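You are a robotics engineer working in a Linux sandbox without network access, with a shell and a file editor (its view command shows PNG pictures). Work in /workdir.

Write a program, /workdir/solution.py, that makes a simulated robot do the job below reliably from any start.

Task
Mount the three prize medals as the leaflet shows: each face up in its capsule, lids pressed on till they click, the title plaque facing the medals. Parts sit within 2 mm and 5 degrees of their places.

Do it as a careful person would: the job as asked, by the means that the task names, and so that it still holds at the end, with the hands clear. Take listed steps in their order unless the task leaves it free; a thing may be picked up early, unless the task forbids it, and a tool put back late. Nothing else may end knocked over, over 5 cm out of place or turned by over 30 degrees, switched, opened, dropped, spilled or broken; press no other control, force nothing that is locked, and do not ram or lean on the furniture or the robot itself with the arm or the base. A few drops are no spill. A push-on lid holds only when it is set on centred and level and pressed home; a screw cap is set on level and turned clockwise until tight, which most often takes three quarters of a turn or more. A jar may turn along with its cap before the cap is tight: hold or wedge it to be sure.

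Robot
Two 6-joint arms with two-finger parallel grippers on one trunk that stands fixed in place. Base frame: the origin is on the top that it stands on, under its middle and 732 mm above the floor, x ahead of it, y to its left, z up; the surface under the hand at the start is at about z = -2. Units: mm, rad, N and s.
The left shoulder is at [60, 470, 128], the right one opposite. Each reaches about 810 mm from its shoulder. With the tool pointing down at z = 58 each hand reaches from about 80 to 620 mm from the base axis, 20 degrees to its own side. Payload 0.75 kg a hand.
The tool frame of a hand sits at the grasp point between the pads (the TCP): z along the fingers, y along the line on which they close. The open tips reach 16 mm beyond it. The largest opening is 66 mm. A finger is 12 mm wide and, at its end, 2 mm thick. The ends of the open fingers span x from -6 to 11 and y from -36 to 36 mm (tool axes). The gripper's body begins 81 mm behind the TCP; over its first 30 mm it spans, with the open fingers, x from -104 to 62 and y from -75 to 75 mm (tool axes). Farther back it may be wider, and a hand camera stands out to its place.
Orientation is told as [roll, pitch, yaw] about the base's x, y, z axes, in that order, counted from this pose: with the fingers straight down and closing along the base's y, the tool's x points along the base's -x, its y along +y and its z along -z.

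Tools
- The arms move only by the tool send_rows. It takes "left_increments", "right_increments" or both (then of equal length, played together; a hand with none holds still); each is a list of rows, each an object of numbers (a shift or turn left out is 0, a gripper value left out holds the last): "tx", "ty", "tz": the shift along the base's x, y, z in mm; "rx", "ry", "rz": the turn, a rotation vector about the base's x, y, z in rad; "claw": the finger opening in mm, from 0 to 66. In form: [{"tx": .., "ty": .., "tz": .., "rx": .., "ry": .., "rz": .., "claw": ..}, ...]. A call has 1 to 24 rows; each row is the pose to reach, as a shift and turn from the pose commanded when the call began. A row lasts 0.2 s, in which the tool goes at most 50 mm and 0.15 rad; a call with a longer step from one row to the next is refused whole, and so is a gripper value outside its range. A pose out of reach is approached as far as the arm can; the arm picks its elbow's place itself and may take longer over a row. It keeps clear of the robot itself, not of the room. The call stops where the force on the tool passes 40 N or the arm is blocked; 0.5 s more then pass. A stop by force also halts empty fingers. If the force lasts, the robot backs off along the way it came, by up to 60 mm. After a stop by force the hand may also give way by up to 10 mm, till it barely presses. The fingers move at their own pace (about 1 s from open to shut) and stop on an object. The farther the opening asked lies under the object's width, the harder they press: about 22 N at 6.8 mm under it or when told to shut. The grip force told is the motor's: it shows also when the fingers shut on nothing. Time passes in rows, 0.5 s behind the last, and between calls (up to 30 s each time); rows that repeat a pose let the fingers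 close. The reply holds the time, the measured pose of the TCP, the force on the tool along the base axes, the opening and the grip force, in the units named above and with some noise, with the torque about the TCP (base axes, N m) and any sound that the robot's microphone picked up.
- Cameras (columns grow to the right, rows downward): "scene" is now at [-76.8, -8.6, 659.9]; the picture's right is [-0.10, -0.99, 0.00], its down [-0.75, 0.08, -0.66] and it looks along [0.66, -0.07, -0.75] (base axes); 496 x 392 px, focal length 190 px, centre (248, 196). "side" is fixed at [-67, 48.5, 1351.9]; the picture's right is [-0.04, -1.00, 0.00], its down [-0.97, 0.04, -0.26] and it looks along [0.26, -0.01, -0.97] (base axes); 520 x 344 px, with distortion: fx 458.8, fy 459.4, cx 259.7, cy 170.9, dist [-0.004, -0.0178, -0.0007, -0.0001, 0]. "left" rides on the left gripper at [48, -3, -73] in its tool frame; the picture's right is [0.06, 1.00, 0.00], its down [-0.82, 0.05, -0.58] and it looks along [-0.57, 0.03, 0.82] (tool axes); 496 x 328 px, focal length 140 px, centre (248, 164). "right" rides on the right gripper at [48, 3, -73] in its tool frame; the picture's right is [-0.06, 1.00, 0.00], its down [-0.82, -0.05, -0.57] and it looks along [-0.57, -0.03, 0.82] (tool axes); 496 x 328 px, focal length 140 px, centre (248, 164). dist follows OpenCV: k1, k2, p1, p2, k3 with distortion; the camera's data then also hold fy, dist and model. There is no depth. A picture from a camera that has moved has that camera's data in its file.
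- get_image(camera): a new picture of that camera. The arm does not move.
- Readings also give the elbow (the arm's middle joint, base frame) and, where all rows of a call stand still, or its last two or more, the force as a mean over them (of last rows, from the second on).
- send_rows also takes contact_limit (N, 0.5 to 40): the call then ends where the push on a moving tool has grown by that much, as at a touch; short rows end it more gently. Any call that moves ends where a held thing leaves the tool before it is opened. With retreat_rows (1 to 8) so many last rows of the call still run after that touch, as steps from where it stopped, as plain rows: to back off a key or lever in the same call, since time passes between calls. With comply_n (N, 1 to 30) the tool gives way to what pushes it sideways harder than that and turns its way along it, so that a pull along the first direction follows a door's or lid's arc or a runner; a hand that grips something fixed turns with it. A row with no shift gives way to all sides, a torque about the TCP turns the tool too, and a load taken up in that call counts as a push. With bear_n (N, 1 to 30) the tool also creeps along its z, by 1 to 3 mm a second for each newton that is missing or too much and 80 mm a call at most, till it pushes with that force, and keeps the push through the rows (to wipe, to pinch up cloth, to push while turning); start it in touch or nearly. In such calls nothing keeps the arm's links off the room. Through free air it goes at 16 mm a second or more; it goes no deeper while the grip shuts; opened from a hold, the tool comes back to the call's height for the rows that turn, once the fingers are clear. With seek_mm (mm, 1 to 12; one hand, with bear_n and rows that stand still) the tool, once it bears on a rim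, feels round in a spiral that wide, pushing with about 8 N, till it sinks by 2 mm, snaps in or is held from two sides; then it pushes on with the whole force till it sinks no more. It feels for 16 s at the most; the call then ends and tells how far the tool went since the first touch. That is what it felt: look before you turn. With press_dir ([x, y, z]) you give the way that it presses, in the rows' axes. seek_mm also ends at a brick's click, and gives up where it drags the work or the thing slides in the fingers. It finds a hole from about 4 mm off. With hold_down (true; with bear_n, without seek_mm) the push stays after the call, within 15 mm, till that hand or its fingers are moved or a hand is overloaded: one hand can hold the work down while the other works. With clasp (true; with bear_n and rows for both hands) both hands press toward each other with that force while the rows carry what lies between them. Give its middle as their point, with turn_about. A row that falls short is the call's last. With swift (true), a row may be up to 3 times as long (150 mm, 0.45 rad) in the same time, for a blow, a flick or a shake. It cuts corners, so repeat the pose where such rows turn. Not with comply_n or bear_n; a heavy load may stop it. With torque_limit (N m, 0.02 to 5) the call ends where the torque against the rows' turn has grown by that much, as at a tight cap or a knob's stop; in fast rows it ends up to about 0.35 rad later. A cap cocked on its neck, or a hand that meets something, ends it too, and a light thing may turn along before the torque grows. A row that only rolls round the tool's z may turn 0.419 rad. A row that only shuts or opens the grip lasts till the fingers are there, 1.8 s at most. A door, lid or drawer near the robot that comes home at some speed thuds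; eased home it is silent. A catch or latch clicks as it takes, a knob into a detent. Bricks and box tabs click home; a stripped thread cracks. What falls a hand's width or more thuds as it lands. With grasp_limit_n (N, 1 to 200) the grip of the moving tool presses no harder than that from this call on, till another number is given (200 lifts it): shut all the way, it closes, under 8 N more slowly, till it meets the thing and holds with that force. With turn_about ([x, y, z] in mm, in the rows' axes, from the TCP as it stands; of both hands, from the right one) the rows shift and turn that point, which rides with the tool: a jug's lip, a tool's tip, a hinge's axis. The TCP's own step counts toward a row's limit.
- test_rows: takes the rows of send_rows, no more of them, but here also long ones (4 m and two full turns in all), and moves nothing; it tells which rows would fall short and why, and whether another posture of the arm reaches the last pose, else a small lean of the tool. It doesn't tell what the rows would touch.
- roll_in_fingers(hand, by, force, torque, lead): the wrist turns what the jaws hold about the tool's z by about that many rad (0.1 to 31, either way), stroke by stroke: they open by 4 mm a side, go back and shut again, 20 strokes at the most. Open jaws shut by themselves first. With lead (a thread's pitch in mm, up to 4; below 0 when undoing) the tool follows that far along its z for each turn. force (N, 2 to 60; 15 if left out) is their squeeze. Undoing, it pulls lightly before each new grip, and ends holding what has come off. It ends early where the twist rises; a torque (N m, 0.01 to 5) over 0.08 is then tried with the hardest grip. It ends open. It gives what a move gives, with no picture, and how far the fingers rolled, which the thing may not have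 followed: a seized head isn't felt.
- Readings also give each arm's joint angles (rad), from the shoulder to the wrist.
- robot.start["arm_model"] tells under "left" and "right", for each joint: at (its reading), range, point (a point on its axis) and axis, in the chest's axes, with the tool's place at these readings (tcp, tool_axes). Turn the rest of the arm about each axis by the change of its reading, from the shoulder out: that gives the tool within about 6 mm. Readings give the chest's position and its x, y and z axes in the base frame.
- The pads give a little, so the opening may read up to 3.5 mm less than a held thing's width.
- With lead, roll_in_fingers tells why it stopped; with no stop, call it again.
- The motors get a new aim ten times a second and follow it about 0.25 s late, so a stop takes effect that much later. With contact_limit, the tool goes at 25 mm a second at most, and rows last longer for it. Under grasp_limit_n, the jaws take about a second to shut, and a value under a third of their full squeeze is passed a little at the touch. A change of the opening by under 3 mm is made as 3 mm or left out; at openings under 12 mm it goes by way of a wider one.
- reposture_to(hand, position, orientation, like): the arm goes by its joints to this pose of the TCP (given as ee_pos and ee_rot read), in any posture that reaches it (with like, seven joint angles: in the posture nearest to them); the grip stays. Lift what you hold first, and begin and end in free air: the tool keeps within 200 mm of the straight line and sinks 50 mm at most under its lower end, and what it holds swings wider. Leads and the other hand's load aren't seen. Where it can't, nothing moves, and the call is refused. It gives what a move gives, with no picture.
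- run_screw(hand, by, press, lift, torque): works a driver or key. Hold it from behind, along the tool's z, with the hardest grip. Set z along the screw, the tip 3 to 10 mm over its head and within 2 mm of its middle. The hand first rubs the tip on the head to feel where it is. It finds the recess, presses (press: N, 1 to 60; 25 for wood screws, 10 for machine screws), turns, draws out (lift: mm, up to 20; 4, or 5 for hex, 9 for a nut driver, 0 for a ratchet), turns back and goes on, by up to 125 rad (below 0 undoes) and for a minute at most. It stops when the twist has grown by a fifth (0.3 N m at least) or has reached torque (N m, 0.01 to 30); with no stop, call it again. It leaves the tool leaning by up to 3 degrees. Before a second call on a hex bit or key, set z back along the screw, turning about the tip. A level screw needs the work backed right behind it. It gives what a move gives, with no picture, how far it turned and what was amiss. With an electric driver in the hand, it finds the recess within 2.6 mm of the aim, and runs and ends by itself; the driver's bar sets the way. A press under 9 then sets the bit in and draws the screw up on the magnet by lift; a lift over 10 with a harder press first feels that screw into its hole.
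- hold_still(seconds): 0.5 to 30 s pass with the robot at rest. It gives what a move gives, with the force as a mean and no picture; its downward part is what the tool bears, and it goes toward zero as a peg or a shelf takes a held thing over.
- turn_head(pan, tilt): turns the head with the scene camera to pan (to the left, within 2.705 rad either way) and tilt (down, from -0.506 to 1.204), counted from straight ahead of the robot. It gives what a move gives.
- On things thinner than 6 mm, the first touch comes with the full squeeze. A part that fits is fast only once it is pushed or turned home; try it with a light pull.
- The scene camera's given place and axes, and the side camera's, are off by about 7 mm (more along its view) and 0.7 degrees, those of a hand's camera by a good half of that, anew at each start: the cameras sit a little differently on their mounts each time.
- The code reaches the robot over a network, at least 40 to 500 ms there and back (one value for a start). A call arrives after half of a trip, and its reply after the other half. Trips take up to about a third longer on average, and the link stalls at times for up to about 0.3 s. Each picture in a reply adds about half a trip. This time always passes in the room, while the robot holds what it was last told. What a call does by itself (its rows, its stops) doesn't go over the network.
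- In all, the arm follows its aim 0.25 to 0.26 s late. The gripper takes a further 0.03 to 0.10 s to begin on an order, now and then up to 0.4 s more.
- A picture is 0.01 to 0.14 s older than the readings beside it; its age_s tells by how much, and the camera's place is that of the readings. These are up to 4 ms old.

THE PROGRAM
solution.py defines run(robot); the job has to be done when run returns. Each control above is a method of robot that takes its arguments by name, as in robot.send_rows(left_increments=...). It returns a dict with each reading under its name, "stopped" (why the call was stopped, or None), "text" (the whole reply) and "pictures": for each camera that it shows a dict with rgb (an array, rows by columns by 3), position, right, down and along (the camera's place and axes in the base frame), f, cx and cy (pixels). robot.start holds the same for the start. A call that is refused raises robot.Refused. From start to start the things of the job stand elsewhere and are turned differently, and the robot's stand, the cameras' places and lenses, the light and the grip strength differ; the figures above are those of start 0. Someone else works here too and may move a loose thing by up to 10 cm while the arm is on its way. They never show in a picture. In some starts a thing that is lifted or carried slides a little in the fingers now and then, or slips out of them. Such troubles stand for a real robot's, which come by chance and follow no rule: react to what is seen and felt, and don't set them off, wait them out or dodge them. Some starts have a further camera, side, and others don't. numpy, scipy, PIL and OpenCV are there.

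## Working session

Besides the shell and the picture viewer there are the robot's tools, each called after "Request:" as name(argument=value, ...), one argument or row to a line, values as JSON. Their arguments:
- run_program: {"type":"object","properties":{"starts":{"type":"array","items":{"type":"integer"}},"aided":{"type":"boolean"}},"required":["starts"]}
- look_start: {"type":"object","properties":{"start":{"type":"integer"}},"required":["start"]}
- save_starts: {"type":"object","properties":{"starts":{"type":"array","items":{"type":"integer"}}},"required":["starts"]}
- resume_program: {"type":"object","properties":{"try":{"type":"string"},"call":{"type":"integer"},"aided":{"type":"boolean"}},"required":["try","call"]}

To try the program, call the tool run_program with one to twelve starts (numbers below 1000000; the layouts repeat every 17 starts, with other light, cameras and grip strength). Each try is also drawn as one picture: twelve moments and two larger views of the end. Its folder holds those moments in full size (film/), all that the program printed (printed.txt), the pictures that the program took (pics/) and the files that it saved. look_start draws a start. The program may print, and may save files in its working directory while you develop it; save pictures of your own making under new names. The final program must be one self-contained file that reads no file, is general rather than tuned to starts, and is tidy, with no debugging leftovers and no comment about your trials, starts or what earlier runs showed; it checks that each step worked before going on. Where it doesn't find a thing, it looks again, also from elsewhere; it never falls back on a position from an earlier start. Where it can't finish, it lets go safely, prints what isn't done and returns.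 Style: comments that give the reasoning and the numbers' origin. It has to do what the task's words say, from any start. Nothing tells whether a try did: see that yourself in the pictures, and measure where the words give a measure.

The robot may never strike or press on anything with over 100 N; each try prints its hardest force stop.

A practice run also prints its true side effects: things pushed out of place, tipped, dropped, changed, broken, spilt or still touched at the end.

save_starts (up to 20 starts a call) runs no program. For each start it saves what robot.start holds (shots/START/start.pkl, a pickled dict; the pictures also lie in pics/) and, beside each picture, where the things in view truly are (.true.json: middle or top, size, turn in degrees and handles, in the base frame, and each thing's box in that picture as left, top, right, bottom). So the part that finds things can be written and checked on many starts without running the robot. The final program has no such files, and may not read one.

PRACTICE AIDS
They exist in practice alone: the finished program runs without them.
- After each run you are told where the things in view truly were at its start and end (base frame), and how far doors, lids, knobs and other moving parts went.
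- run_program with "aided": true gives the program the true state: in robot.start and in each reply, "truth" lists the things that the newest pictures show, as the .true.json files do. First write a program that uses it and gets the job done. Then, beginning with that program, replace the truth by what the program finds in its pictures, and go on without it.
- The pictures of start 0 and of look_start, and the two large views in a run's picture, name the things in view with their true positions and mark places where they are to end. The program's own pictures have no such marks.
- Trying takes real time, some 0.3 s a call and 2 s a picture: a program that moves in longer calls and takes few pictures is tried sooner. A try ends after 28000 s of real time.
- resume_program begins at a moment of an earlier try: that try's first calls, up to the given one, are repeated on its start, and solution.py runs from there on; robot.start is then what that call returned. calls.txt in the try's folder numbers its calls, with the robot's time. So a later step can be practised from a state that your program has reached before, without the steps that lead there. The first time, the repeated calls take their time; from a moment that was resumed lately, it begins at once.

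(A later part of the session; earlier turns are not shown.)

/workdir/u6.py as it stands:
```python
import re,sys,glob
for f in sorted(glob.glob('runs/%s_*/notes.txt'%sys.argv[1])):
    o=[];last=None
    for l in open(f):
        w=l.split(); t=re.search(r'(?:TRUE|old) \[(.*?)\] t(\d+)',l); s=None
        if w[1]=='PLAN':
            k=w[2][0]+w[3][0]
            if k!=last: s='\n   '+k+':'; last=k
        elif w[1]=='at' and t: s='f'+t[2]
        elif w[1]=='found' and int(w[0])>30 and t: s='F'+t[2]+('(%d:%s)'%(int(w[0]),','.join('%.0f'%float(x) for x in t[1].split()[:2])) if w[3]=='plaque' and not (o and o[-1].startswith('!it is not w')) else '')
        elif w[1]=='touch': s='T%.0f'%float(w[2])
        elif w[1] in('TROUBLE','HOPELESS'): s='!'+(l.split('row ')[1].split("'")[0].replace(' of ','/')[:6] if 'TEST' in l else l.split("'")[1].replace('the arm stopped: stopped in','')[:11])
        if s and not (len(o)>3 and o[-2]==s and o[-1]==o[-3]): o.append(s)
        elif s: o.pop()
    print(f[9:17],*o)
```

```bash
cd /workdir && cat p3_arm.py; cat t_pd.py
```

```text
TIPS = np.array([3.3, 0.0, 15.5])  # the point between the fingers' ends, in the tool's frame


def hand(point, yaw, lean=0.0):
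    """The tool's pose with its tips at a point; with a positive lean it points ahead."""
    return pose(turn(yaw * UP) @ turn((0, -lean, 0)) @ DOWN, point) @ pose(position=-TIPS)


class Trouble(Exception):
    """A step did not work out."""


class Hopeless(Exception):
    """Trying again will not help."""


class Arm:
    """One arm with its camera. All poses are true ones, in the stand's frame.

    The readings are off by degrees, so a Kalman filter learns the errors from the
    pictures. Its state: six joint offsets, the camera's seat on the hand (6), the
    base against the board (4), the board against the stand (3), and each joint's
    play, which is new after every move.
    """

    SIGMA = np.array([0.012, 0.015, 0.015, 0.05, 0.05, 0.06] + [4, 4, 8] + [0.007] * 3 + [10, 10, 10, 0.02]
                     + [0.7, 0.7, 0.003] + [0.0007, 0.001, 0.001, 0.002, 0.004, 0.002])
    JOLT = (0.3, 0.3, 0, 0.001, 1.0, 1.0, 0.008)  # board and stand are loose, and a touch shifts them by so much
    # Measured on the arm: a joint stops short of its command by BAND (rad), shoulder
    # and elbow give way by SAG (rad per mm of lever to the wrist), and each joint is
    # a spring of STIFFNESS (N mm per rad).
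    BAND = np.array([4.3, 10.5, 7.5, 2.2, 1.7, 4]) * 1e-3
    SAG = np.array([0, 41e-6, 35e-6, 0, 0, 0])
    STIFFNESS = np.array([43, 170, 150, 10, 37, 10]) * 1e3

    def __init__(self, robot, side):
        self.robot, self.side, self.sign = robot, side, 1 if side == "left" else -1
        self.model = Kinematics(robot.start, side)
        self.clicks = 0
        self.read(robot.start)
        self.nominal_mount = inv(self.model.forward(self.q)) @ View(robot.start["pictures"][side]).camera
        self.base, self.state, self.covariance = np.eye(4), np.zeros(25), np.diag(self.SIGMA ** 2)
        self.command, self.trim, self.parked, self.jolted = None, np.zeros(6), False, False
        rest = pose(DOWN, (290, self.sign * 430, 240))
        self.rest = self.model.inverse(rest, self.model.posture(rest))
        self.part, self.held, self.grip_yaw = None, None, 0.0

    def read(self, reply):
        """Joint angles from the readings, each weighted by its noise."""
        self.width, self.squeeze = reply[self.side + "_gripper_width"], reply[self.side + "_finger_force"]
        self.force = np.array(reply[self.side + "_force"])
        self.clicks += "snap" in str(reply.get("heard"))
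        q = np.array(reply[self.side + "_joint angles"])[Kinematics.JOINTS]
        rotation = Rotation.from_euler("xyz", reply[self.side + "_ee_rot"]).as_matrix() @ DOWN
        tool, jacobian = self.model.jacobian(q)
        weights = np.repeat([1 / 0.1, 1 / 0.003], 3)
        error = gap(tool, pose(rotation, reply[self.side + "_ee_pos"])) * weights
        self.q = q + np.linalg.lstsq(np.vstack([jacobian * weights[:, None], np.eye(6) / 0.001]),
                                     np.r_[error, np.zeros(6)], rcond=None)[0]

    def board(self, state):
        return level((state[16], state[17], 0), state[18])

    def frame(self, state):
        return self.board(state) @ level(state[12:15], state[15]) @ self.base

    def mount(self, state):
        return self.nominal_mount @ nudge(state[6:12])

    def tool(self, q=None, state=None):
        q, state = self.q if q is None else q, self.state if state is None else state
        return self.frame(state) @ self.model.forward(q + state[:6] + state[19:])

    def tips_z(self):
        """The height of the fingertips' lowest corner."""
        return apply(self.tool(), [(x, 0, TIPS[2]) for x in (-1.0, 7.5)])[:, 2].min()

    def bearing(self, point):
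        """The direction from the shoulder to a point."""
        way = point - apply(self.frame(self.state), self.model.points[0])
        return np.arctan2(way[1], way[0])

    def joints(self, target, near=None):
        """The joint readings at which the tool truly has this pose."""
        target = inv(self.frame(self.state)) @ target
        q = self.model.inverse(target, self.model.posture(target) if near is None else near)
        if q is not None:
            q = q - self.state[:6] - self.state[19:]
        if q is None or (q < self.model.limits[:, 0] + 0.04).any() or (q > self.model.limits[:, 1] - 0.04).any():
            raise Trouble("out of reach")
        return q

    def picture(self):
        view = View(self.robot.get_image(camera=self.side)["pictures"][self.side])
        view.q, view.width = self.model.inverse(view.camera @ inv(self.nominal_mount), self.q), self.width
        if view.q is None:
            view.q = self.q
        return view

    def fit_mount(self, views):
        """Find the camera's seat from the outline of the open fingers."""
        rows, view = finger_outline(views[0].width), views[0]
        darkness = np.mean([np.log(view.rgb + 10) @ np.float32(DARK) for view in views], 0)
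        points = apply(inv(self.nominal_mount), rows[:, :3])
        along = unit(view.pixels(apply(inv(self.nominal_mount), rows[:, :3] + rows[:, 3:6])) - view.pixels(points))
        inward = along[:, ::-1] * (1, -1)
        shifts = np.mgrid[-10:10.1:0.75, -10:10.1:0.75, -21:21.1:1.5].reshape(3, -1).T
        pixels = view.pixels(points - shifts[:, None])
        contrast = view.sample(pixels + inward, darkness) - view.sample(pixels - inward, darkness)
        start = np.zeros(25)
        start[6:9] = shifts[np.clip(contrast, -0.1, 0.3).mean(1).argmax()]
        terms = [(view, lambda eye: rows, lambda x: inv(self.mount(x))) for view in views]
        fit = Fit(terms, np.diag(self.SIGMA ** 2), (3, 2, 2), start)
        note(self.side, 'mount', fit.share, fit.x[6:9])  #D
        if fit.share < 0.45:
            raise Trouble("the fingers do not show")
        self.state, self.covariance = fit.x, fit.covariance

    def learn(self, views):
        """Start the filter. The edges may lie 50 px off as yet, so guesses are tried till one suits all views.

        With the right one, over 80 % of the edges are found; with one that suits the first view alone, about 55 %.
        """
        self.fit_mount(views)
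        prior, tried = (self.state, self.covariance), []

        def agreement(guess):
            self.state, self.covariance = copy.deepcopy(prior)
            if self.locate(views[0], guess=guess) < 0.6:
                return 0
            return np.mean([self.locate(view) for view in views[1:] + views[:1]])

        for guess in np.random.default_rng(0).multivariate_normal(np.zeros(25), self.covariance, 200):
            tried.append((agreement(guess), guess))
            if tried[-1][0] > 0.78:
                note('  learnt', len(tried), tried[-1][0])  #D
                return
        if agreement(max(tried, key=lambda trial: trial[0])[1]) < 0.5:
            raise Trouble("the hand's camera does not find the stand")

    def locate(self, view, covered=(), guess=None):
        """Correct the filter by the edges of stand and board, and give the view its true pose.

        Returns the share of the edges that were found.
        """
        self.state[19:], self.covariance[19:], self.covariance[:, 19:] = 0, 0, 0
        self.covariance[19:, 19:] = np.diag(self.SIGMA[19:] ** 2)
        self.covariance[:6, :6] += np.eye(6) * 0.0004 ** 2
        self.covariance[12:19, 12:19] += np.diag(self.JOLT) ** 2 * self.jolted
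        self.jolted = False
        mount = self.mount(self.state)
        for side in (1, -1):
            finger = view.pixels(apply(inv(mount), [(x, side * (view.width / 2 + y), z) for x, y, z in
                                                    ((8.5, 0, 15.5), (-1.5, 0, 15.5), (-20, 4, -35))]))
            edge = view.centre[0] + side * 300
            view.hide(np.vstack([finger, (edge, finger[0, 1] + 20), (edge, 400), (finger[2, 0], 400)]), 2)
        view.camera, unhidden = self.tool(view.q) @ mount, view.clear.copy()
        for points in covered:
            view.hide(view.project(points), 2)

        def stand(x):
            return inv(self.tool(view.q, self.state + x) @ self.mount(self.state + x))

        terms = [(view, crisp_outline, stand), (view, board_outline, lambda x: stand(x) @ self.board(self.state + x))]
        fit = (Fit(terms, self.covariance, (8, 4, 2, 2)) if guess is None else
               Fit(terms, self.covariance, (24, 16, 8, 4, 2, 2), guess))
        view.info = [(int(g.sum()), len(g)) for g in fit.good]  #D
        if fit.hits > 15 and fit.share > 0.5:
            self.state, self.covariance = self.state + fit.x, fit.covariance
        view.tool, view.clear = self.tool(view.q), unhidden
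        view.camera = view.tool @ self.mount(self.state)
        return fit.share

    def sag(self, q):
        _, points, axes = self.model.chain(q)
        return self.SAG * (np.cross(points[4] - points, -UP) * axes).sum(1)

    def sync(self, q):
        """Rows count from the last command, which no reading tells. This sets it outright."""
        command = q - self.sag(q)
        target = self.model.forward(command)
        self.read(self.robot.reposture_to(
            hand=self.side, position=target[:3, 3].tolist(), like=np.insert(command, 2, 0).tolist(),
            orientation=Rotation.from_matrix(target[:3, :3] @ DOWN).as_euler("xyz").tolist()))
        self.command = command

    def rows(self, commands, **more):
        origin = self.model.forward(self.command)
        rows = [dict(zip(("tx", "ty", "tz", "rx", "ry", "rz"), gap(origin, self.model.forward(q)).tolist()), **more)
                for q in commands]
        return {self.side + "_increments": rows}

    def keeps_clear(self, target):
        """Near its shoulder the hand may meet the robot's own body. The robot is asked, with 10 mm to spare."""
        way = (target[:3, 3] - apply(self.frame(self.state), self.model.points[0])) * (1, 1, 0)
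        if norm(way) > 260:
            return True
        commands = [self.joints(shifted(target, z * UP - 10 * unit(way))) for z in (70, 0)]
        return "short" not in self.robot.test_rows(**self.rows(commands))["text"]

    def send(self, commands, claw=None, **options):
        """Play joint commands as rows, with more between them where a step is too long for one row."""
        path = []
        for a, b in zip([self.command] + commands, commands):
            way = gap(self.model.forward(a), self.model.forward(b))
            path += list(np.linspace(a, b, int(max(norm(way[:3]) / 45, norm(way[3:]) / 0.14)) + 2)[1:])
        fingers = {} if claw is None else {"claw": float(claw)}
        for first in range(0, len(path), 24):
            commands = path[first:first + 24]
            reply = self.robot.send_rows(**self.rows(commands, **fingers), **options)
            self.read(reply)
            self.command, self.parked = commands[-1], False
            if reply["stopped"] or "out of reach" in reply["text"]:
                self.command = None
                raise Trouble(f"the arm stopped: {reply['stopped'] or 'out of reach'}")

    def leg(self, q, target, speed):
        """Postures from q to a pose, easing in and out: on the straight line, or by the joints where it fails."""
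        start, path = self.tool(q), [q]
        way = gap(start, target)
        count = int(1.3 * max(norm(way[:3]), 290 * norm(way[3:])) / speed) + 2
        shares = np.arange(1, count + 1) / count
        shares -= 0.3 * np.sin(2 * np.pi * shares) / (2 * np.pi)
        try:
            for step in shares[:, None] * way:
                path.append(self.joints(pose(turn(step[3:]) @ start[:3, :3], start[:3, 3] + step[:3]), path[-1]))
            return path[1:]
        except Trouble:
            return list(q + shares[:, None] * (self.joints(target) - q))

    def move(self, *targets, claw=None, speed=32.0):
        """Go through the poses, with sag and friction offset."""
        path = [self.q]
        for target in targets:
            path += self.leg(path[-1], target, speed)
        commands = [q - self.sag(q) + np.clip((q - before) / 1e-3, -1, 1) * self.BAND
                    for before, q in zip(path, path[1:])]
        self.send(commands + commands[-1:], claw)
        if norm(gap(self.tool(), targets[-1])[:3]) > 15:
            self.command = None
            raise Trouble("the arm fell short")

    def settle(self, target, rise, gain):
        """Come down on a pose the same way each time, so that friction repeats and can be trimmed."""
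        q = self.joints(target, self.q)
        up = self.joints(shifted(target, rise * UP), q) - q
        aside = np.array([0.006, 0, 0, 0.008, 0, 0.012])  # joints that a descent leaves still come from one side
        band, end = np.where(aside > 0, 1, -np.sign(up)) * self.BAND, q - self.sag(q) + self.trim
        top = end + up - band
        self.send([top, top - aside, top - aside, top + 2 * band * (aside > 0)]
                  + [end + up * left + band for left in (0.75, 0.5, 0.25, 0, 0, 0)])
        self.miss = q - self.q  #D
        self.trim = np.clip(self.trim + gain * (q - self.q), -0.02, 0.02)

    def sink_line(self, point):
        """How a point on the hand moves for each mm that the shoulder lowers it."""
        _, points, axes = self.model.chain(self.q)
        frame = self.frame(self.state)
        way = np.cross(frame[:3, :3] @ axes[1], point - apply(frame, points[1]))
        return way / -way[2]

    def sink(self, depth):
        """Lower the tool by the shoulder alone, so that the other joints stay where they stuck."""
        step = np.eye(6)[1] * depth / -self.model.jacobian(self.q)[1][2, 1]
        count = int(abs(depth) / 2.5) + 1
        self.send([self.command + step * min(k / count, 1) for k in range(1, count + 2)])

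    def slide(self, shift, twist=0.0):
        """Move the tips sideways and turn them about the vertical by the wrist alone, which keeps their height."""
        tool, jacobian = self.model.jacobian(self.q)
        jacobian[:3] += np.cross(jacobian[3:].T, tool[:3, :3] @ TIPS).T
        step = np.linalg.solve(jacobian[[0, 1, 5], 3:], np.r_[(shift @ self.frame(self.state)[:3, :3])[:2], twist])
        step = np.r_[0, 0, 0, step + np.clip(step / 0.004, -1, 1) * self.BAND[3:]]
        self.send([self.command + step * share for share in (0.5, 1, 1)])

    def push(self, q, force):
        """Bear straight down from the posture q. A command that merely lay deeper would also push sideways."""
        give = -force * self.model.jacobian(q)[1][2] / self.STIFFNESS
        command = q - self.sag(q) + give + np.clip(give / 0.02, -1, 1) * self.BAND
        self.send([(self.command + command) / 2, command, command])

    def grip(self, claw, force=200, ease=0.0):
        """Move the fingers with the joints unloaded; a joint on the verge of sliding would jump."""
        rest = self.q - self.sag(self.q) - ease * self.BAND * np.eye(6)[1]
        self.send([rest] * 2)
        self.send([rest], claw, grasp_limit_n=force)

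    def rise(self, height, speed=15.0):
        """Up till the tips are at least this high: straight, or by the shoulder alone if the arm is stretched."""
        lift = height - apply(self.tool(), TIPS)[2]
        if lift > 4 and self.q[2] < 0.65:
            self.sink(-lift)
        elif lift > 4:
            self.move(shifted(self.tool(), lift * UP), speed=speed)

    def park(self):
        if not self.parked:
            self.rise(70)
            self.move(self.tool(self.rest), claw=66)
            self.parked = True

    def regain(self):
        """A stop resets the commands of both arms. Take command again.

        The arm that was stopped first rises, and before that lets go of what it is not meant to lift.
        """
        if self.command is None:
            rows = [{"claw": 66}] * (not self.part and self.squeeze > 2 and self.width > 20)
            rows += [{"tz": z} for z in (8, 16, 24, 32)]
            self.read(self.robot.send_rows(**{self.side + "_increments": rows}))
        self.sync(self.q)


_all, _carry, _send = Job.mount_all, Job.carry, Arm.send
_rng = [None]
def _all2(self):
    _rng[0] = np.random.default_rng(int(abs(self.robot.start['left_ee_pos'][0] * 10 + self.robot.start['right_ee_pos'][1] * 1000)))
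    for part in self.parts[:3] + self.parts[-1:]: self.attempt(part)
def _carry2(self, arm, target):
    arm.drop = arm.part.kind == 'plaque' and getattr(arm.part, 'dropped', 0) < 2
    arm.part.dropped = getattr(arm.part, 'dropped', 0) + arm.drop
    _carry(self, arm, target)
def _send2(self, commands, claw=None, **options):
    if not getattr(self, 'drop', False): return _send(self, commands, claw, **options)
    self.drop = False
    k = int(_rng[0].integers(3, max(5, len(commands) - 7)))
    rows = self.rows((commands + commands[-1:] * 2)[:k + 2])
    for row in list(rows.values())[0][k:]: row['claw'] = min(66, self.part.width + 10)
    self.read(self.robot.send_rows(**rows))
    self.read(self.robot.send_rows(**{self.side + '_increments': [{'tz': 0.0}]}))
    self.command = None
    raise Trouble('TEST left the tool row %d of %d' % (k, len(commands)))
Job.mount_all, Job.carry, Arm.send = _all2, _carry2, _send2
```

```bash
cd /workdir && python3 res.py 042 | head -60; ls runs | tail -12; ls runs/042_start262; cat x3.py; cat p2_vision.py | sed -n 250,473p
```

```text
start256 242c l z16/9/-3 t0/0/22 y+0 | s z16/9/-0 t0/0/0 y+0 | m z16/9/-2 t0/0/29 y-8 | P z16 t0 y+0
       170 TROUBLE title plaque TEST left the tool row 9 of 19')
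       194 TROUBLE title plaque TEST left the tool row 4 of 13')
start257 290c l z16/9/-2 t0/0/26 y+0 | s z16/9/-0 t0/0/0 y+0 | m z16/9/-3 t0/0/27 y+0 | P z15 t0 y+1
       37 TROUBLE large cup row 17 (left hand): the held thing left the tool; the commanded pose is now the
       203 TROUBLE title plaque TEST left the tool row 3 of 19')
       227 TROUBLE title plaque TEST left the tool row 3 of 19')
start258 285c l z16/9/-3 t0/0/16 y+0 | s z16/9/-0 t0/0/0 y+0 | m z16/10/-3 t0/32/26 y-8 | P z-12 t99 y-12
       140 TROUBLE title plaque TEST left the tool row 7 of 19')
       178 TROUBLE title plaque TEST left the tool row 4 of 15')
       284 HOPELESS title plaque Hopeless('it is not to be found')
start259 251c l z16/9/-0 t0/0/0 y+0 | s z16/9/-0 t0/0/0 y+0 | m z16/9/-6 t0/0/20 y+0 | P z-15 t90 y-3
       124 TROUBLE title plaque TEST left the tool row 5 of 19')
       204 TROUBLE title plaque it is not where it was')
       250 HOPELESS title plaque Hopeless('it is not to be found')
start260 284c l z16/9/-0 t0/0/0 y+0 | s z16/9/-0 t0/0/0 y+0 | m z16/9/-0 t0/0/0 y+17 | P z-15 t90 y-14
       140 TROUBLE title plaque TEST left the tool row 8 of 19')
       164 TROUBLE title plaque where no hand gets to, it may be a chance match')
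       183 TROUBLE title plaque where no hand gets to, it may be a chance match')
       283 HOPELESS title plaque Hopeless('it is not to be found')
start261 205c l z16/9/-14 t0/0/0 y+0 | s z16/9/-0 t0/0/0 y+0 | m z16/9/-0 t0/0/0 y+5 | P z-14 t90 y-11
       138 TROUBLE title plaque it is not where it was')
       161 TROUBLE title plaque TEST left the tool row 8 of 19')
       185 TROUBLE title plaque where no hand gets to, it may be a chance match')
       204 HOPELESS title plaque Hopeless('neither hand can take it')
start262 256c l z16/9/-14 t0/0/0 y+0 | s z16/9/-0 t0/0/0 y+0 | m z16/9/-0 t0/0/0 y+0 | P z-14 t90 y+6
       31 TROUBLE large cup it is not where it was')
       149 TROUBLE title plaque TEST left the tool row 4 of 19')
       255 HOPELESS title plaque Hopeless('it is not to be found')
start263 274c l z16/9/-6 t0/0/16 y+0 | s z16/9/-0 t0/0/0 y+0 | m z16/9/-0 t0/0/0 y+0 | P z-9 t68 y+17
       138 TROUBLE title plaque TEST left the tool row 3 of 19')
       168 TROUBLE title plaque TEST left the tool row 6 of 19')
       273 HOPELESS title plaque Hopeless('it is not to be found')
041_start252
041_start253
041_start254
041_start255
042_start256
042_start257
042_start258
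042_start259
042_start260
042_start261
042_start262
042_start263
calls.txt
film
film.png
log.pkl
notes.txt
pics
printed.txt
solution.py
views00.pkl
views01.pkl
exec(open('dev.py').read())
d=load(sys.argv[1]); P=mkpart(sys.argv[2]); ims=[]
for m in d['notes']:
    if int(sys.argv[3])<=m['n']<=int(sys.argv[4]) and tname(P) in m['truth']:
        v=m['v']; c=apply(inv(m['S']),m['truth'][tname(P)]['centre'])
        if v.sees(v.project(c[None]))[0]:
            im=crop(v,c,[],140*50/norm(v.camera[:3,3]-c),380); cv2.putText(im,'%d %s'%(m['n'],m['tag']),(20,12),0,.4,(255,255,255)); ims.append(im)
mont(ims[:int(sys.argv[6]) if len(sys.argv)>6 else 8],sys.argv[5] if len(sys.argv)>5 else 'v/a.png',4,1)
                on, off = self.probes(eyes)
                points = [probes @ rotations.transpose(0, 2, 1) + places[:, None] for probes in on + off]
                pixels, signals = [view.project(p) for p in points], self.signal(points[-1])
                values = [(view.sample(p, image) * signals).sum(2) for p in pixels]
                contrast = np.min(values[:len(on)], 0) - np.max(values[len(on):], 0)
                weight = view.sees(pixels[-1]) * self.worth(eyes)[:, None] / contrast.shape[1]
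                total[chunk] += (np.clip(contrast, -0.1, 0.2) * weight).sum(1)
                weights[chunk] += weight.sum(1)
        return total / weights


class Disc(Part):
    """A cup, a medal, a lid, or the closed capsule that they make."""

    RADII = {"small": 19.0, "medium": 22.5, "large": 26.0}
    # What each kind adds to that radius, and its height.
    SHAPES = {"cup": (0.0, 17.0), "lid": (3.0, 9.0), "medal": (-3.0, 5.0), "capsule": (3.0, 19.5)}
    # The edges that show: distance inside the radius, height on the near and on the
    # far side, and what lies inside. Cups and lids are clear but for a light band.
    EDGES = {"cup": [(2.55, 15.9, 11.2, DIM), (0.2, 11.2, 16.8, LIGHT)],
             "lid": [(2.8, 5.5, 0.5, DIM), (-0.1, 0.7, 5.3, LIGHT)],
             "medal": [(-0.1, 3.5, 3.4, RED)],
             "capsule": [(5.5, 13.5, 14.2, DIM), (0.15, 10.5, 16.7, LIGHT)]}
    LOOSE = (1.5, 0.09, 0.09, 0.001)  # sigma of height, lean and turn at rest; a circle does not show its turn

    def __init__(self, kind, size):
        super().__init__(kind, size, self.RADII[size] + self.SHAPES[kind][0], self.SHAPES[kind][1])
        self.edges, self.width = self.EDGES[kind], 2 * self.radius

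    def signal(self, points):
        return LIGHT

    def outline(self, eye, placed):
        return np.vstack([circle((0, 0), self.radius - inset, near, far, eye, signal)
                          for inset, near, far, signal in self.edges])

    def hull(self, placed):
        return apply(placed, np.vstack([ring(16) * self.radius + UP * z for z in (0, self.height)]))

    def distance(self, points):
        """How far points in the part's frame lie beside it."""
        return norm(points[..., :2], axis=-1) - self.radius

    def in_fingers(self, view, placed, yaw, pivot):
        """The pose of the held part, or None. It can slide along the pads, and pivot between them when touched."""
        if unit(apply(inv(placed), view.camera[:3, 3]))[2] < 0.4:  # seen nearly edge on, its rings merge
            return None
        firm, loose = (1.5, 0.3, 0.7, 0.004, 0.008, 0.004), (4, 0.3, 2.5, 0.006, 0.15, 0.004)
        fits = [self.fit([view], placed, sigma, reaches, yaw, pivot)
                for sigma, reaches in ((firm, (3, 2, 2)), (loose, (4, 3, 2, 2)), (loose, (10, 6, 3, 2, 2)))]
        fit = max(fits, key=lambda fit: fit.share + 0.08 * (fit is fits[0]))
        return fit.pose if fit.share > 0.5 else None

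    def probes(self, eyes):
        """Points on the light band or the medal's face, and points beside it."""
        out = ring(24).astype(np.float32)
        facing = (eyes @ out.T > self.radius)[..., None]
        edges = [out * (self.radius - inset) + np.where(facing, near, far) * UP for inset, near, far, _ in self.edges]
        if len(edges) == 1:
            return [edges[0] - 2.5 * out, edges[0] - 9 * out], [edges[0] + 2.5 * out]
        return [(edges[0] + edges[1]) / 2], [edges[0] - 3 * out, edges[1] + 3 * out]

    def resting(self, support):
        """How the part would lie at each place: flat, or with the lean that lets its middle down the farthest."""
        heights, places = support(PLACES).astype(np.float32), PLACES.astype(np.float32)
        cells = np.mgrid[-12:13, -12:13, 0:1][..., 0].transpose(1, 2, 0) * PITCH
        slopes = np.arange(0.1, 1.25, 0.07)
        leans = np.array([np.eye(3)] + [turn(axis * slope) for slope in slopes for axis in ring(12)])
        lowest, best = np.full(heights.shape, np.inf), np.zeros(heights.shape, int)
        for index, normal in enumerate(leans[:, :, 2]):
            gradient = np.float32(-normal / normal[2])
            inset, under = self.radius - np.hypot(norm(cells, axis=2), cells @ gradient), heights - places @ gradient
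            middle = cv2.dilate(under, np.uint8(inset > 0))
            if self.kind == "lid":  # inside its rim it is 7 mm hollow, and may hook over things
                middle = np.maximum(middle - 7, cv2.dilate(under, np.uint8((inset > 0) & (inset < 4))))
            middle += places @ gradient
            lower = middle < lowest - 0.1
            lowest[lower], best[lower] = middle[lower], index
        poses = np.tile(np.eye(4), (best.size, 1, 1))
        poses[:, :3, :3], poses[:, :3, 3] = leans[best.ravel()], (PLACES + lowest[..., None] * UP).reshape(-1, 3)
        return poses if self.kind == "lid" else np.vstack([poses, [level((*SOCKETS[self.size], FLOOR_Z))]])


class Medal(Disc):
    """The large medal is gold, the medium one silver and the small one bronze."""

    def __init__(self, size):
        super().__init__("medal", size)
        self.face_down = None  # not known yet

    def signal(self, points):
        """All are redder than board and felt. The wooden table is redder still, but not as yellow, or not as grey."""
        return np.where(inside(BOARD, points)[..., None], RED, GREY if self.size == "medium" else YELLOW)

    def outline(self, eye, placed):
        rows = super().outline(eye, placed)
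        return np.c_[rows[:, :6], self.signal(apply(placed, rows[:, :3]))]

    def resting(self, support):
        """Anywhere but over a socket, which looks like a medal."""
        poses = super().resting(support)
        return poses[np.min([norm(poses[:, :2, 3] - socket, axis=1) for socket in SOCKETS.values()], 0) > 14]


class Plaque(Part):
    """The title plaque, upright. Its text faces along its -x."""

    HALF = np.array([2.0, 44.4, 16.0])
    END = 44.0  # where the top face seems to end, its edges being rounded
    LOOSE = (0.3, 0.004, 0.01, 0.03)  # it stands on something level

    def __init__(self):
        super().__init__("plaque", "title", self.HALF[1], 2 * self.HALF[2])
        self.width = 2 * self.HALF[0]

    def signal(self, points):
        return GOLD

    def outline(self, eye, placed):
        """The parts that stand out of the rack, whose wood has its colour, and show against the board."""
        x, y, _ = self.HALF
        rows = rectangle(-x, x, -y, y, 0, self.height, eye, -np.array(GREEN), (1, 50))
        return rows[(abs(rows[:, 1]) > 33) & (abs(rows[:, 1]) < 43)]

    def middles(self, view, placed):
        """Where the gold ends on the line along the top face, by the step between the 4 mm on either side.

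        Seen from beyond it, an end's darker face shows too, with a second step at its foot.
        Returns the middle as the near end tells it and as the far end does; nan where no end shows.
        """
        along, eye = np.arange(-80, 80.1, 0.25), apply(inv(placed), view.camera[:3, 3])
        pixels = view.project(apply(placed, along[:, None] * (0, 1, 0) + self.height * UP))
        gleam = np.log(view.sample(pixels) + 10) @ (1.0, -0.3, -0.3)
        step = np.convolve(gleam, np.repeat((-1, 0, 1), (16, 1, 16)) / 16, "same") * np.sign(along)
        feet = along + (eye[1] - along) * self.height / eye[2] * ((eye[1] - along) * along > 0)
        step = (step + 0.6 * np.interp(feet, along, step)) * (abs(abs(along) - self.END) < 25)
        sides = np.array([1, -1]) * np.copysign(1, eye[1])
        ends = [(step * (side * along > 0)).argmax() for side in sides]
        return np.where(step[ends] > 0.15, along[ends] - sides * self.END, np.nan)

    def fit(self, views, guess, sigma, reaches):
        """In the view that shows it best, its sides give its place across and its turn, its ends its place along.

        A peg of its colour may prop up the far end or lengthen it. The end under the camera tells true even then.
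        """
        fits = [Part.fit(self, [view], guess, sigma, reaches) for view in views]
        for view, fit in zip(views, fits):
            (near, far), eye = self.middles(view, fit.pose), apply(inv(fit.pose), view.camera[:3, 3])
            fit.whole, short = abs(far - near) < 7, (far - near) * eye[1] > 0
            if fit.whole or not short and np.hypot(eye[0], abs(eye[1] - near) - self.END) < eye[2] / 2:
                fit.pose = fit.pose @ pose(position=(0, (near + far) / 2 if fit.whole else near, 0))
            else:
                fit.share = 0
        best = max(fits, key=lambda fit: fit.share + 0.3 * fit.whole)
        self.askew = not best.whole
        return best

    def in_fingers(self, view, placed, yaw, pivot):
        """The pose of the held plaque, or None. The end under the camera tells how far it has slid along the pads.

        Its length is seen to within 1 mm. If that is off, it has sunk or pivoted, and the picture does not tell which.
        """
        near, far = self.middles(view, placed)
        if np.isnan(far - near):
            return None
        self.askew = abs(far - near) > 3.5
        return None if self.askew else placed @ pose(position=(0, near, 0))

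    def hull(self, placed):
        return apply(placed, np.array(list(itertools.product((-1, 1), (-1, 1), (0, 2)))) * self.HALF)

    def distance(self, points):
        return norm(np.maximum(abs(points[..., :2]) - self.HALF[:2], 0), axis=-1)

    def probes(self, eyes):
        """Points along the top, and points on the board behind and before it, or beyond its ends."""
        on = np.float32([(0, y, 30) for y in (*np.linspace(-38, 38, 8), -40, -38, 38, 40)])
        beyond = [(0, y, 0) for y in (-12, -12, 12, 12)]
        return [on], [on + np.float32([side] * 8 + beyond) for side in ((10, 0, 0), (-18, 0, -30))]

    def resting(self, support):
        """Upright on board or table, away from their edges, which have its colour."""
        places = PLACES.reshape(-1, 3)
        heights = support(places[:, None] + ring(8) * 12)
        places = (places + heights[:, :1] * UP)[(np.ptp(heights, axis=1) == 0) & (heights[:, 0] <= 0)]
        poses = np.vstack([np.tile(pose(turn((0, 0, yaw))), (len(places), 1, 1)) for yaw in (-0.1, 0, 0.1)])
        poses[:, :3, 3] = np.tile(places, (3, 1))
        return poses


def fine_detail(image):
    return cv2.GaussianBlur(image, None, 0.8) - cv2.GaussianBlur(image, None, 3)


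def engraving(size):
    """A medal's engraving at each whole degree of turn, 40 px to its radius, with its top (+x) up.

    As close pictures show it: dots 12 degrees apart at 0.78 of the radius but for a
    gap at the top, and a word at 0.47 of the radius over the middle and under it.
    """
    face = np.zeros((400, 400), np.float32)
    for angle in np.radians(np.arange(30, 331, 12)):
        cv2.circle(face, (round(199.5 + 156 * np.sin(angle)), round(199.5 - 156 * np.cos(angle))), 9, 1, -1)
    rank, height = {"large": ("FIRST", 38), "medium": ("SECOND", 28), "small": ("THIRD", 34)}[size]
    for word, row, width, height in ((rank, 106, 154, height), ("FAIR", 295, 126, 38)):
        text = cv2.putText(np.zeros((80, 400), np.uint8), word, (5, 60), cv2.FONT_HERSHEY_TRIPLEX, 2, 255, 5)
        x, y, w, h = cv2.boundingRect(text)
        face[row - height // 2:row + height // 2, 200 - width // 2:200 + width // 2] = (
            cv2.resize(text[y:y + h, x:x + w], (width, height)) / 255)
    face = fine_detail(cv2.resize(face, (80, 80), interpolation=cv2.INTER_AREA))
    face *= np.hypot(*np.mgrid[-39.5:40, -39.5:40]) < 34
    faces = np.array([cv2.warpAffine(face, cv2.getRotationMatrix2D((39.5, 39.5), degrees, 1), (80, 80),
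                                     flags=cv2.INTER_CUBIC).ravel() for degrees in range(360)])
    return unit(faces - faces.mean(0))  # what is the same at every turn tells nothing


def turn_scores(view, medal, placed):
    """How well a dark engraving matches the medal at each whole degree of turn, within 4 px of its place."""
    grid = np.mgrid[43.5:-44:-1, 43.5:-44:-1, 0:1].reshape(3, 88, 88).transpose(1, 2, 0) * medal.radius / 40
    pixels = view.project(apply(placed, grid + medal.height * UP))
    image = fine_detail(np.log(np.maximum(view.sample(pixels, order=cv2.INTER_CUBIC).sum(2), 0) + 30))
    image = np.tanh(image / (3 * image[24:64, 24:64].std() + 1e-3)) * view.sees(pixels) / 20  # tames the glints
    windows = np.lib.stride_tricks.sliding_window_view(image, (80, 80)).reshape(-1, 6400)
    return (-windows @ engraving(medal.size).T).max(0)
```

```bash
cd /workdir && cat u7.py; python3 u6.py 041 | grep -E "start|tp:"; cat p1_geom.py | sed -n 1,60p; grep -n "RACK\|PEG" p2_vision.py
```

```text
from ed import *
sub(P4,'''    def carry(self, arm, target, speed=24):
''','''    def carry(self, arm, target):
''')
sub(P4,'''shifted(target, 14 * UP), speed=speed)''','''shifted(target, 14 * UP), speed=24)''')
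between(P4,'''        beside, limits = 0, (0.8''','''        # What the pictures cannot tell''','''        # The plaque is measured beside the slot, which has its colour. Across the slot, no slant helps it.
        beside, limits = ((25, 0, 0), (0.4, 2.0, 0.04, 0.012)) if part.kind == "plaque" else (0, (0.8, 0.8, 0.06, 9))
''')
sub('t_drop.py','target, speed=24','target'); sub('t_drop.py','target, speed)','target)')
s=open('t_cup.py').read().replace('target, speed=24','target').replace('target, speed)','target)').replace(" and (speed == 24 or _rng[0].random() < 0.7)","")
open('t_cup.py','w').write(s)
s=s.replace("    for i in _rng[0].permutation(3)[:2]: self.parts[i].face_down = True\n","").replace("k = int(_rng[0].integers(1, min(len(commands) - 1, 22)))","k = int(_rng[0].integers(3, max(5, len(commands) - 7)))")
open('t_pd.py','w').write(s)
start248 
   tp: !1/18 F0(603:75,215) !7/18 F0(625:71,146) T0
start249 
   tp: !5/16 F0(200:118,218) !3/18 F0(231:76,213) !it lies oth T-0
start250 
   tp: !1/16 F0(550:132,214) !9/16 F0(578:94,215) T0
start251 
   tp: !13/16 F0(660:76,214) !5/7 F0(682:76,214) T-0
start252 
   tp: !9/16 F0(598:86,218) !1/9 T-6 !it is not t
start253 
   tp: !3/16 F113(926:152,213) !it is not w F113 !where no ha F113(969:152,213) !where no ha F113(989:152,213) !neither han
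start254 
   tp: !11/16 F0(889:84,217) !1/8 F0(911:84,216) T0
start255 
   tp: !8/16 F0(174:102,216) !4/18 F0(196:73,198) T-1
"""Mount three prize medals on their stand, as the leaflet shows.

The steps: cups into the sockets, medals into the cups, lids pressed on till they
click, each capsule turned till its medal reads straight, plaque into the slot.

The arm's readings are off by millimetres and the parts have 0.6 mm to spare, so
everything is measured against the stand in the hand cameras' pictures. Every step is
checked by sight, touch or sound, and after a mishap the part is sought and taken anew.
Units are mm, rad and N; a pose is a 4 x 4 matrix.
"""
import copy
import itertools

import cv2
import numpy as np
from scipy.ndimage import gaussian_filter1d
from scipy.spatial.transform import Rotation

UP = np.array([0.0, 0.0, 1.0])
DOWN = np.diag([-1.0, 1.0, -1.0])  # the tool's axes at roll = pitch = yaw = 0
inv, norm = np.linalg.inv, np.linalg.norm


def turn(vector):
    return cv2.Rodrigues(np.asarray(vector, float))[0]


def turn_vector(matrix):
    return Rotation.from_matrix(matrix).as_rotvec()


def pose(rotation=np.eye(3), position=(0, 0, 0)):
    result = np.eye(4)
    result[:3, :3], result[:3, 3] = rotation, position
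    return result


def nudge(x):
    """A small motion from three shifts and a rotation vector."""
    return pose(turn(x[3:6]), x[:3])


def gap(a, b):
    """Shift and rotation vector from pose a to pose b, in their common frame."""
    return np.r_[b[:3, 3] - a[:3, 3], turn_vector(b[:3, :3] @ a[:3, :3].T)]


def shifted(a, shift):
    return pose(a[:3, :3], a[:3, 3] + shift)


def apply(a, points):
    return np.asarray(points, float) @ a[:3, :3].T + a[:3, 3]


def unit(vector):
    return vector / (norm(vector, axis=-1, keepdims=True) + 1e-12)


def wrap(angle):
138:FELT, SLOT_FRAME, RACK = (-46.3, 27.3, -114.5, 114.5), (32.0, 45.6, -48.8, 48.8), (124.0, 142.0, 183.0, 247.0)
139:TABLE_Z, PEG_Z, RACK_Z, FLOOR_Z, FELT_Z, SLOT_Z = -14.0, 9.0, 10.0, 16.0, 21.3, 26.0
142:SLOT, PEGS, PEG_RADIUS = (38.8, 0.0), ((110.0, -90.0, 0), (110.0, 0.0, 0), (110.0, 95.0, 0)), 7.5
154:    pegs = [norm((points - peg)[..., :2], axis=-1) < PEG_RADIUS for peg in PEGS]
156:                     [PEG_Z] * 3 + [SLOT_Z, FELT_Z, FLOOR_Z, 0.0], TABLE_Z)
```

```bash
cd /workdir && for r in runs/0[23]*; do grep -H "TROUBLE title plaque" $r/notes.txt 2>/dev/null | cut -c1-170; done; ls -d runs/0[23]* | wc -l; for r in runs/039*; do echo $r $(wc -l < $r/calls.txt); done; head -30 runs/039_start227/calls.txt | cut -c1-200
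```

```text
runs/023_start103/notes.txt:480 TROUBLE title plaque Trouble('the arm stopped: stopped in row 5 (left hand): the held thing left the tool; the commanded pose is now the m
runs/024_start114/notes.txt:559 TROUBLE title plaque Trouble('it does not go into its seat')
runs/024_start114/notes.txt:649 TROUBLE title plaque Trouble('it does not go into its seat')
runs/024_start114/notes.txt:650 TROUBLE title plaque Trouble('the arm stopped: stopped in row 11 (left hand): the held thing left the tool; the commanded pose is now the 
runs/024_start116/notes.txt:437 TROUBLE title plaque Trouble('the arm stopped: stopped in row 5 (left hand): the held thing left the tool; the commanded pose is now the m
runs/024_start120/notes.txt:397 TROUBLE title plaque Trouble('the arm stopped: stopped in row 9 (left hand): the held thing left the tool; the commanded pose is now the m
runs/024_start120/notes.txt:459 TROUBLE title plaque Trouble('the arm stopped: stopped in row 10 (left hand): the held thing left the tool; the commanded pose is now the 
runs/027_start153/notes.txt:429 TROUBLE title plaque Trouble('the arm stopped: stopped in row 5 (left hand): the held thing left the tool; the commanded pose is now the m
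runs/030_start150/notes.txt:524 TROUBLE title plaque Trouble('the arm stopped: stopped in row 5 (left hand): the held thing left the tool; the commanded pose is now the m
runs/032_start180/notes.txt:946 TROUBLE title plaque Trouble('TEST left the tool row 11 of 19')
runs/032_start181/notes.txt:548 TROUBLE title plaque Trouble('TEST left the tool row 1 of 19')
runs/032_start182/notes.txt:879 TROUBLE title plaque Trouble('TEST left the tool row 6 of 19')
runs/032_start183/notes.txt:1002 TROUBLE title plaque Trouble('TEST left the tool row 3 of 19')
runs/032_start184/notes.txt:527 TROUBLE title plaque Trouble('TEST left the tool row 2 of 19')
runs/032_start185/notes.txt:877 TROUBLE title plaque Trouble('TEST left the tool row 13 of 19')
runs/034_start189/notes.txt:519 TROUBLE title plaque Trouble('the arm stopped: stopped in row 5 (left hand): the held thing left the tool; the commanded pose is now the m
runs/036_start209/notes.txt:377 TROUBLE title plaque Trouble('it does not show between the fingers')
runs/036_start209/notes.txt:387 TROUBLE title plaque Trouble('it does not show between the fingers')
runs/036_start209/notes.txt:395 TROUBLE title plaque Trouble('it does not show between the fingers')
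runs/036_start209/notes.txt:403 TROUBLE title plaque Trouble('it does not show between the fingers')
runs/036_start209/notes.txt:411 TROUBLE title plaque Trouble('it does not show between the fingers')
runs/036_start209/notes.txt:423 TROUBLE title plaque Trouble('it does not show between the fingers')
runs/036_start209/notes.txt:437 TROUBLE title plaque Trouble('out of reach')
runs/036_start209/notes.txt:437 TROUBLE title plaque Trouble('out of reach')
runs/036_start209/notes.txt:447 TROUBLE title plaque Trouble('it is not where it was')
runs/037_start200/notes.txt:32 TROUBLE title plaque Trouble('it does not show between the fingers')
runs/037_start200/notes.txt:46 TROUBLE title plaque Trouble('it has to be set down and taken anew')
runs/037_start200/notes.txt:48 TROUBLE title plaque Trouble('it has to be set down and taken anew')
runs/037_start201/notes.txt:38 TROUBLE title plaque Trouble('it has to be set down and taken anew')
runs/037_start201/notes.txt:40 TROUBLE title plaque Trouble('it has to be set down and taken anew')
runs/037_start201/notes.txt:64 TROUBLE title plaque Trouble('it has to be set down and taken anew')
runs/037_start201/notes.txt:66 TROUBLE title plaque Trouble('it has to be set down and taken anew')
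runs/037_start202/notes.txt:42 TROUBLE title plaque Trouble('it has to be set down and taken anew')
runs/037_start202/notes.txt:44 TROUBLE title plaque Trouble('it has to be set down and taken anew')
runs/037_start202/notes.txt:72 TROUBLE title plaque Trouble('it has to be set down and taken anew')
runs/037_start202/notes.txt:74 TROUBLE title plaque Trouble('it has to be set down and taken anew')
runs/037_start203/notes.txt:42 TROUBLE title plaque Trouble('it has to be set down and taken anew')
runs/037_start203/notes.txt:44 TROUBLE title plaque Trouble('it has to be set down and taken anew')
runs/037_start203/notes.txt:67 TROUBLE title plaque Trouble('it has to be set down and taken anew')
runs/037_start203/notes.txt:69 TROUBLE title plaque Trouble('it has to be set down and taken anew')
runs/037_start204/notes.txt:38 TROUBLE title plaque Trouble('it has to be set down and taken anew')
runs/037_start204/notes.txt:40 TROUBLE title plaque Trouble('it has to be set down and taken anew')
runs/037_start204/notes.txt:67 TROUBLE title plaque Trouble('it has to be set down and taken anew')
runs/037_start204/notes.txt:69 TROUBLE title plaque Trouble('it has to be set down and taken anew')
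runs/037_start205/notes.txt:44 TROUBLE title plaque Trouble('it has to be set down and taken anew')
runs/037_start205/notes.txt:46 TROUBLE title plaque Trouble('it has to be set down and taken anew')
runs/037_start205/notes.txt:70 TROUBLE title plaque Trouble('it has to be set down and taken anew')
runs/037_start205/notes.txt:72 TROUBLE title plaque Trouble('it has to be set down and taken anew')
runs/037_start206/notes.txt:40 TROUBLE title plaque Trouble('it has to be set down and taken anew')
runs/037_start206/notes.txt:42 TROUBLE title plaque Trouble('it has to be set down and taken anew')
runs/037_start206/notes.txt:69 TROUBLE title plaque Trouble('it has to be set down and taken anew')
runs/037_start206/notes.txt:71 TROUBLE title plaque Trouble('it has to be set down and taken anew')
runs/037_start207/notes.txt:35 TROUBLE title plaque Trouble('the arm stopped: stopped in row 5 (left hand): the held thing left the tool; the commanded pose is now the me
runs/037_start207/notes.txt:57 TROUBLE title plaque Trouble('it has to be set down and taken anew')
runs/037_start207/notes.txt:59 TROUBLE title plaque Trouble('it has to be set down and taken anew')
runs/037_start208/notes.txt:38 TROUBLE title plaque Trouble('it has to be set down and taken anew')
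runs/037_start208/notes.txt:40 TROUBLE title plaque Trouble('it has to be set down and taken anew')
runs/037_start208/notes.txt:60 TROUBLE title plaque Trouble('the arm stopped: stopped in row 5 (left hand): the held thing left the tool; the commanded pose is now the me
runs/037_start209/notes.txt:30 TROUBLE title plaque Trouble('it is not where it was')
runs/037_start209/notes.txt:42 TROUBLE title plaque Trouble('it does not show between the fingers')
runs/037_start209/notes.txt:45 TROUBLE title plaque Trouble('it is not where it was')
runs/037_start209/notes.txt:52 TROUBLE title plaque Trouble('it is not where it was')
runs/037_start209/notes.txt:75 TROUBLE title plaque Trouble('it is not where it was')
runs/037_start209/notes.txt:100 TROUBLE title plaque Trouble('it is not where it was')
runs/037_start209/notes.txt:148 TROUBLE title plaque Trouble('it is not where it was')
runs/037_start209/notes.txt:200 TROUBLE title plaque Trouble('it does not show between the fingers')
runs/037_start209/notes.txt:203 TROUBLE title plaque Trouble('it is not where it was')
runs/037_start209/notes.txt:226 TROUBLE title plaque Trouble('it is not where it was')
runs/037_start210/notes.txt:38 TROUBLE title plaque Trouble('it has to be set down and taken anew')
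runs/037_start210/notes.txt:40 TROUBLE title plaque Trouble('it has to be set down and taken anew')
runs/037_start210/notes.txt:67 TROUBLE title plaque Trouble('it has to be set down and taken anew')
runs/037_start210/notes.txt:69 TROUBLE title plaque Trouble('it has to be set down and taken anew')
runs/037_start211/notes.txt:38 TROUBLE title plaque Trouble('it has to be set down and taken anew')
runs/037_start211/notes.txt:40 TROUBLE title plaque Trouble('it has to be set down and taken anew')
runs/037_start211/notes.txt:60 TROUBLE title plaque Trouble('the arm stopped: stopped in row 5 (left hand): the held thing left the tool; the commanded pose is now the me
runs/038_start202/notes.txt:451 TROUBLE title plaque Trouble('it is not where it was')
runs/038_start219/notes.txt:463 TROUBLE title plaque Trouble('it has to be set down and taken anew')
runs/038_start219/notes.txt:465 TROUBLE title plaque Trouble('it has to be set down and taken anew')
161
runs/039_start227 462
runs/039_start228 452
runs/039_start229 459
runs/039_start230 593
runs/039_start231 437
runs/039_start232 403
runs/039_start233 420
runs/039_start234 436
runs/039_start235 412
runs/039_start236 499
runs/039_start237 428
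runs/039_start238 469
1 1.5 s reposture_to
2 4.0 s reposture_to
3 4.4 s get_image
4 8.9 s send_rows
5 9.2 s get_image
6 12.6 s send_rows
7 12.9 s get_image
8 17.4 s send_rows
9 17.6 s get_image
10 20.2 s send_rows
11 20.4 s get_image
12 22.6 s send_rows
13 22.9 s get_image
14 28.0 s send_rows
15 31.4 s send_rows
16 31.7 s get_image
17 35.0 s send_rows
18 35.4 s get_image
19 39.7 s send_rows
20 40.0 s get_image
21 42.5 s send_rows
22 42.9 s get_image
23 45.0 s send_rows
24 45.2 s get_image
25 69.8 s send_rows
26 72.8 s send_rows
27 73.2 s get_image
28 75.2 s send_rows
29 78.0 s send_rows
30 78.2 s get_image
```

```bash
cd /workdir && cat u4.py | head -60; diff <(sed -n '/def insert/,/for aside, back/p' runs/041_start248/solution.py) <(sed -n '/def insert/,/for aside, back/p' p4_job.py)
```

```text
from ed import *
sub(P2,'''            fit.whole = abs(far - near) < 7
            if fit.whole or np.hypot(eye[0], abs(eye[1] - near) - self.END) < eye[2] / 2:
''','''            fit.whole, short = abs(far - near) < 7, (far - near) * eye[1] > 0
            if fit.whole or not short and np.hypot(eye[0], abs(eye[1] - near) - self.END) < eye[2] / 2:
''')
sub(P4,'''        height = 0.87 * part.radius + TABLE_Z / 2  # leaning by 60 degrees, it reaches half way down the board's side
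''','''        # With the tips this high and the disc leaning by 60 degrees, it reaches half way down the board's side.
        height = 0.87 * part.radius + 0.5 * part.height - 0.7 * self.OVERLAP[part.kind] + TABLE_Z / 2
''')
sub(P4,'''"""Turn the held medal or lid by 60 degrees''','''"""Turn the held disc by 60 degrees''')
sub(P4,'''        """Whether a cup or capsule stands level in its socket. Where the picture leaves a doubt, it is felt for."""
''','''        """Whether a cup or capsule stands level in its socket. Where the picture leaves a doubt, it is felt for.

        A cup that has turned over in a fall looks much the same, but its middle feels 5 mm too high.
        """
''')
sub(P4,'''        if fit.share > 0.5 and tilt(fit.pose) < 0.06 and norm(fit.x[:3]) < 2.2:
''','''        if fit.share > 0.5 and tilt(fit.pose) < 0.06 and norm(fit.x[:3]) < 2.2 and part.face_down is False:
''')
sub(P4,'''        arm.rise(arm.tips_z() + 18, 10)
        return abs(excess) < 1.7
''','''        arm.rise(arm.tips_z() + 18, 10)
        part.face_down = bool(part.kind == "cup" and excess > 4 and fit.x[2] < 2.5)
        return abs(excess) < 1.7
''')
sub(P4,'''            if not self.stands(part):
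                part.pose = None
                return False
''','''            if not self.stands(part):
                part.pose, part.fell = part.pose if part.face_down else None, False
                return False
''')
sub(P4,'''    def carry(self, arm, target):
''','''    def carry(self, arm, target, speed=24):
''')
sub(P4,'''shifted(target, 14 * UP), speed=24)''','''shifted(target, 14 * UP), speed=speed)''')
sub(P4,'''        # The plaque is measured beside the slot, which has its colour. Across the slot, no slant helps it.
        beside, limits = ((25, 0, 0), (0.4, 2.0, 0.04, 0.012)) if part.kind == "plaque" else (0, (0.8, 0.8, 0.06, 9))
''','''        beside, limits = 0, (0.8, 0.8, 0.06, 9)
        if part.kind == "plaque":
            # It is measured beside the slot, which has its colour. Across the slot, no slant helps it.
            beside, limits = (25, 0, 0), (0.4, 2.0, 0.04, 0.012)
            # It goes there over the bare board, and sideways at under 50 mm/s, so that it would land upright.
            self.carry(arm, shifted(arm.tool(), (seat[0] + 35 - part.pose[0, 3], 0, -14)), 8)
''')
sub(P4,'''def hover(self, arm, goal, held, height, limits=(0.8, 0.8, 0.06, 9)):''','''def hover(self, arm, goal, held, height, limits):''')
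5,10c5,6
<         beside, limits = 0, (0.8, 0.8, 0.06, 9)
<         if part.kind == "plaque":
<             # It is measured beside the slot, which has its colour. Across the slot, no slant helps it.
<             beside, limits = (25, 0, 0), (0.4, 2.0, 0.04, 0.012)
<             # It goes there over the bare board, and sideways at under 50 mm/s, so that it would land upright.
<             self.carry(arm, shifted(arm.tool(), (seat[0] + 35 - part.pose[0, 3], 0, -14)), 8)
---
>         # The plaque is measured beside the slot, which has its colour. Across the slot, no slant helps it.
>         beside, limits = ((25, 0, 0), (0.4, 2.0, 0.04, 0.012)) if part.kind == "plaque" else (0, (0.8, 0.8, 0.06, 9))
```

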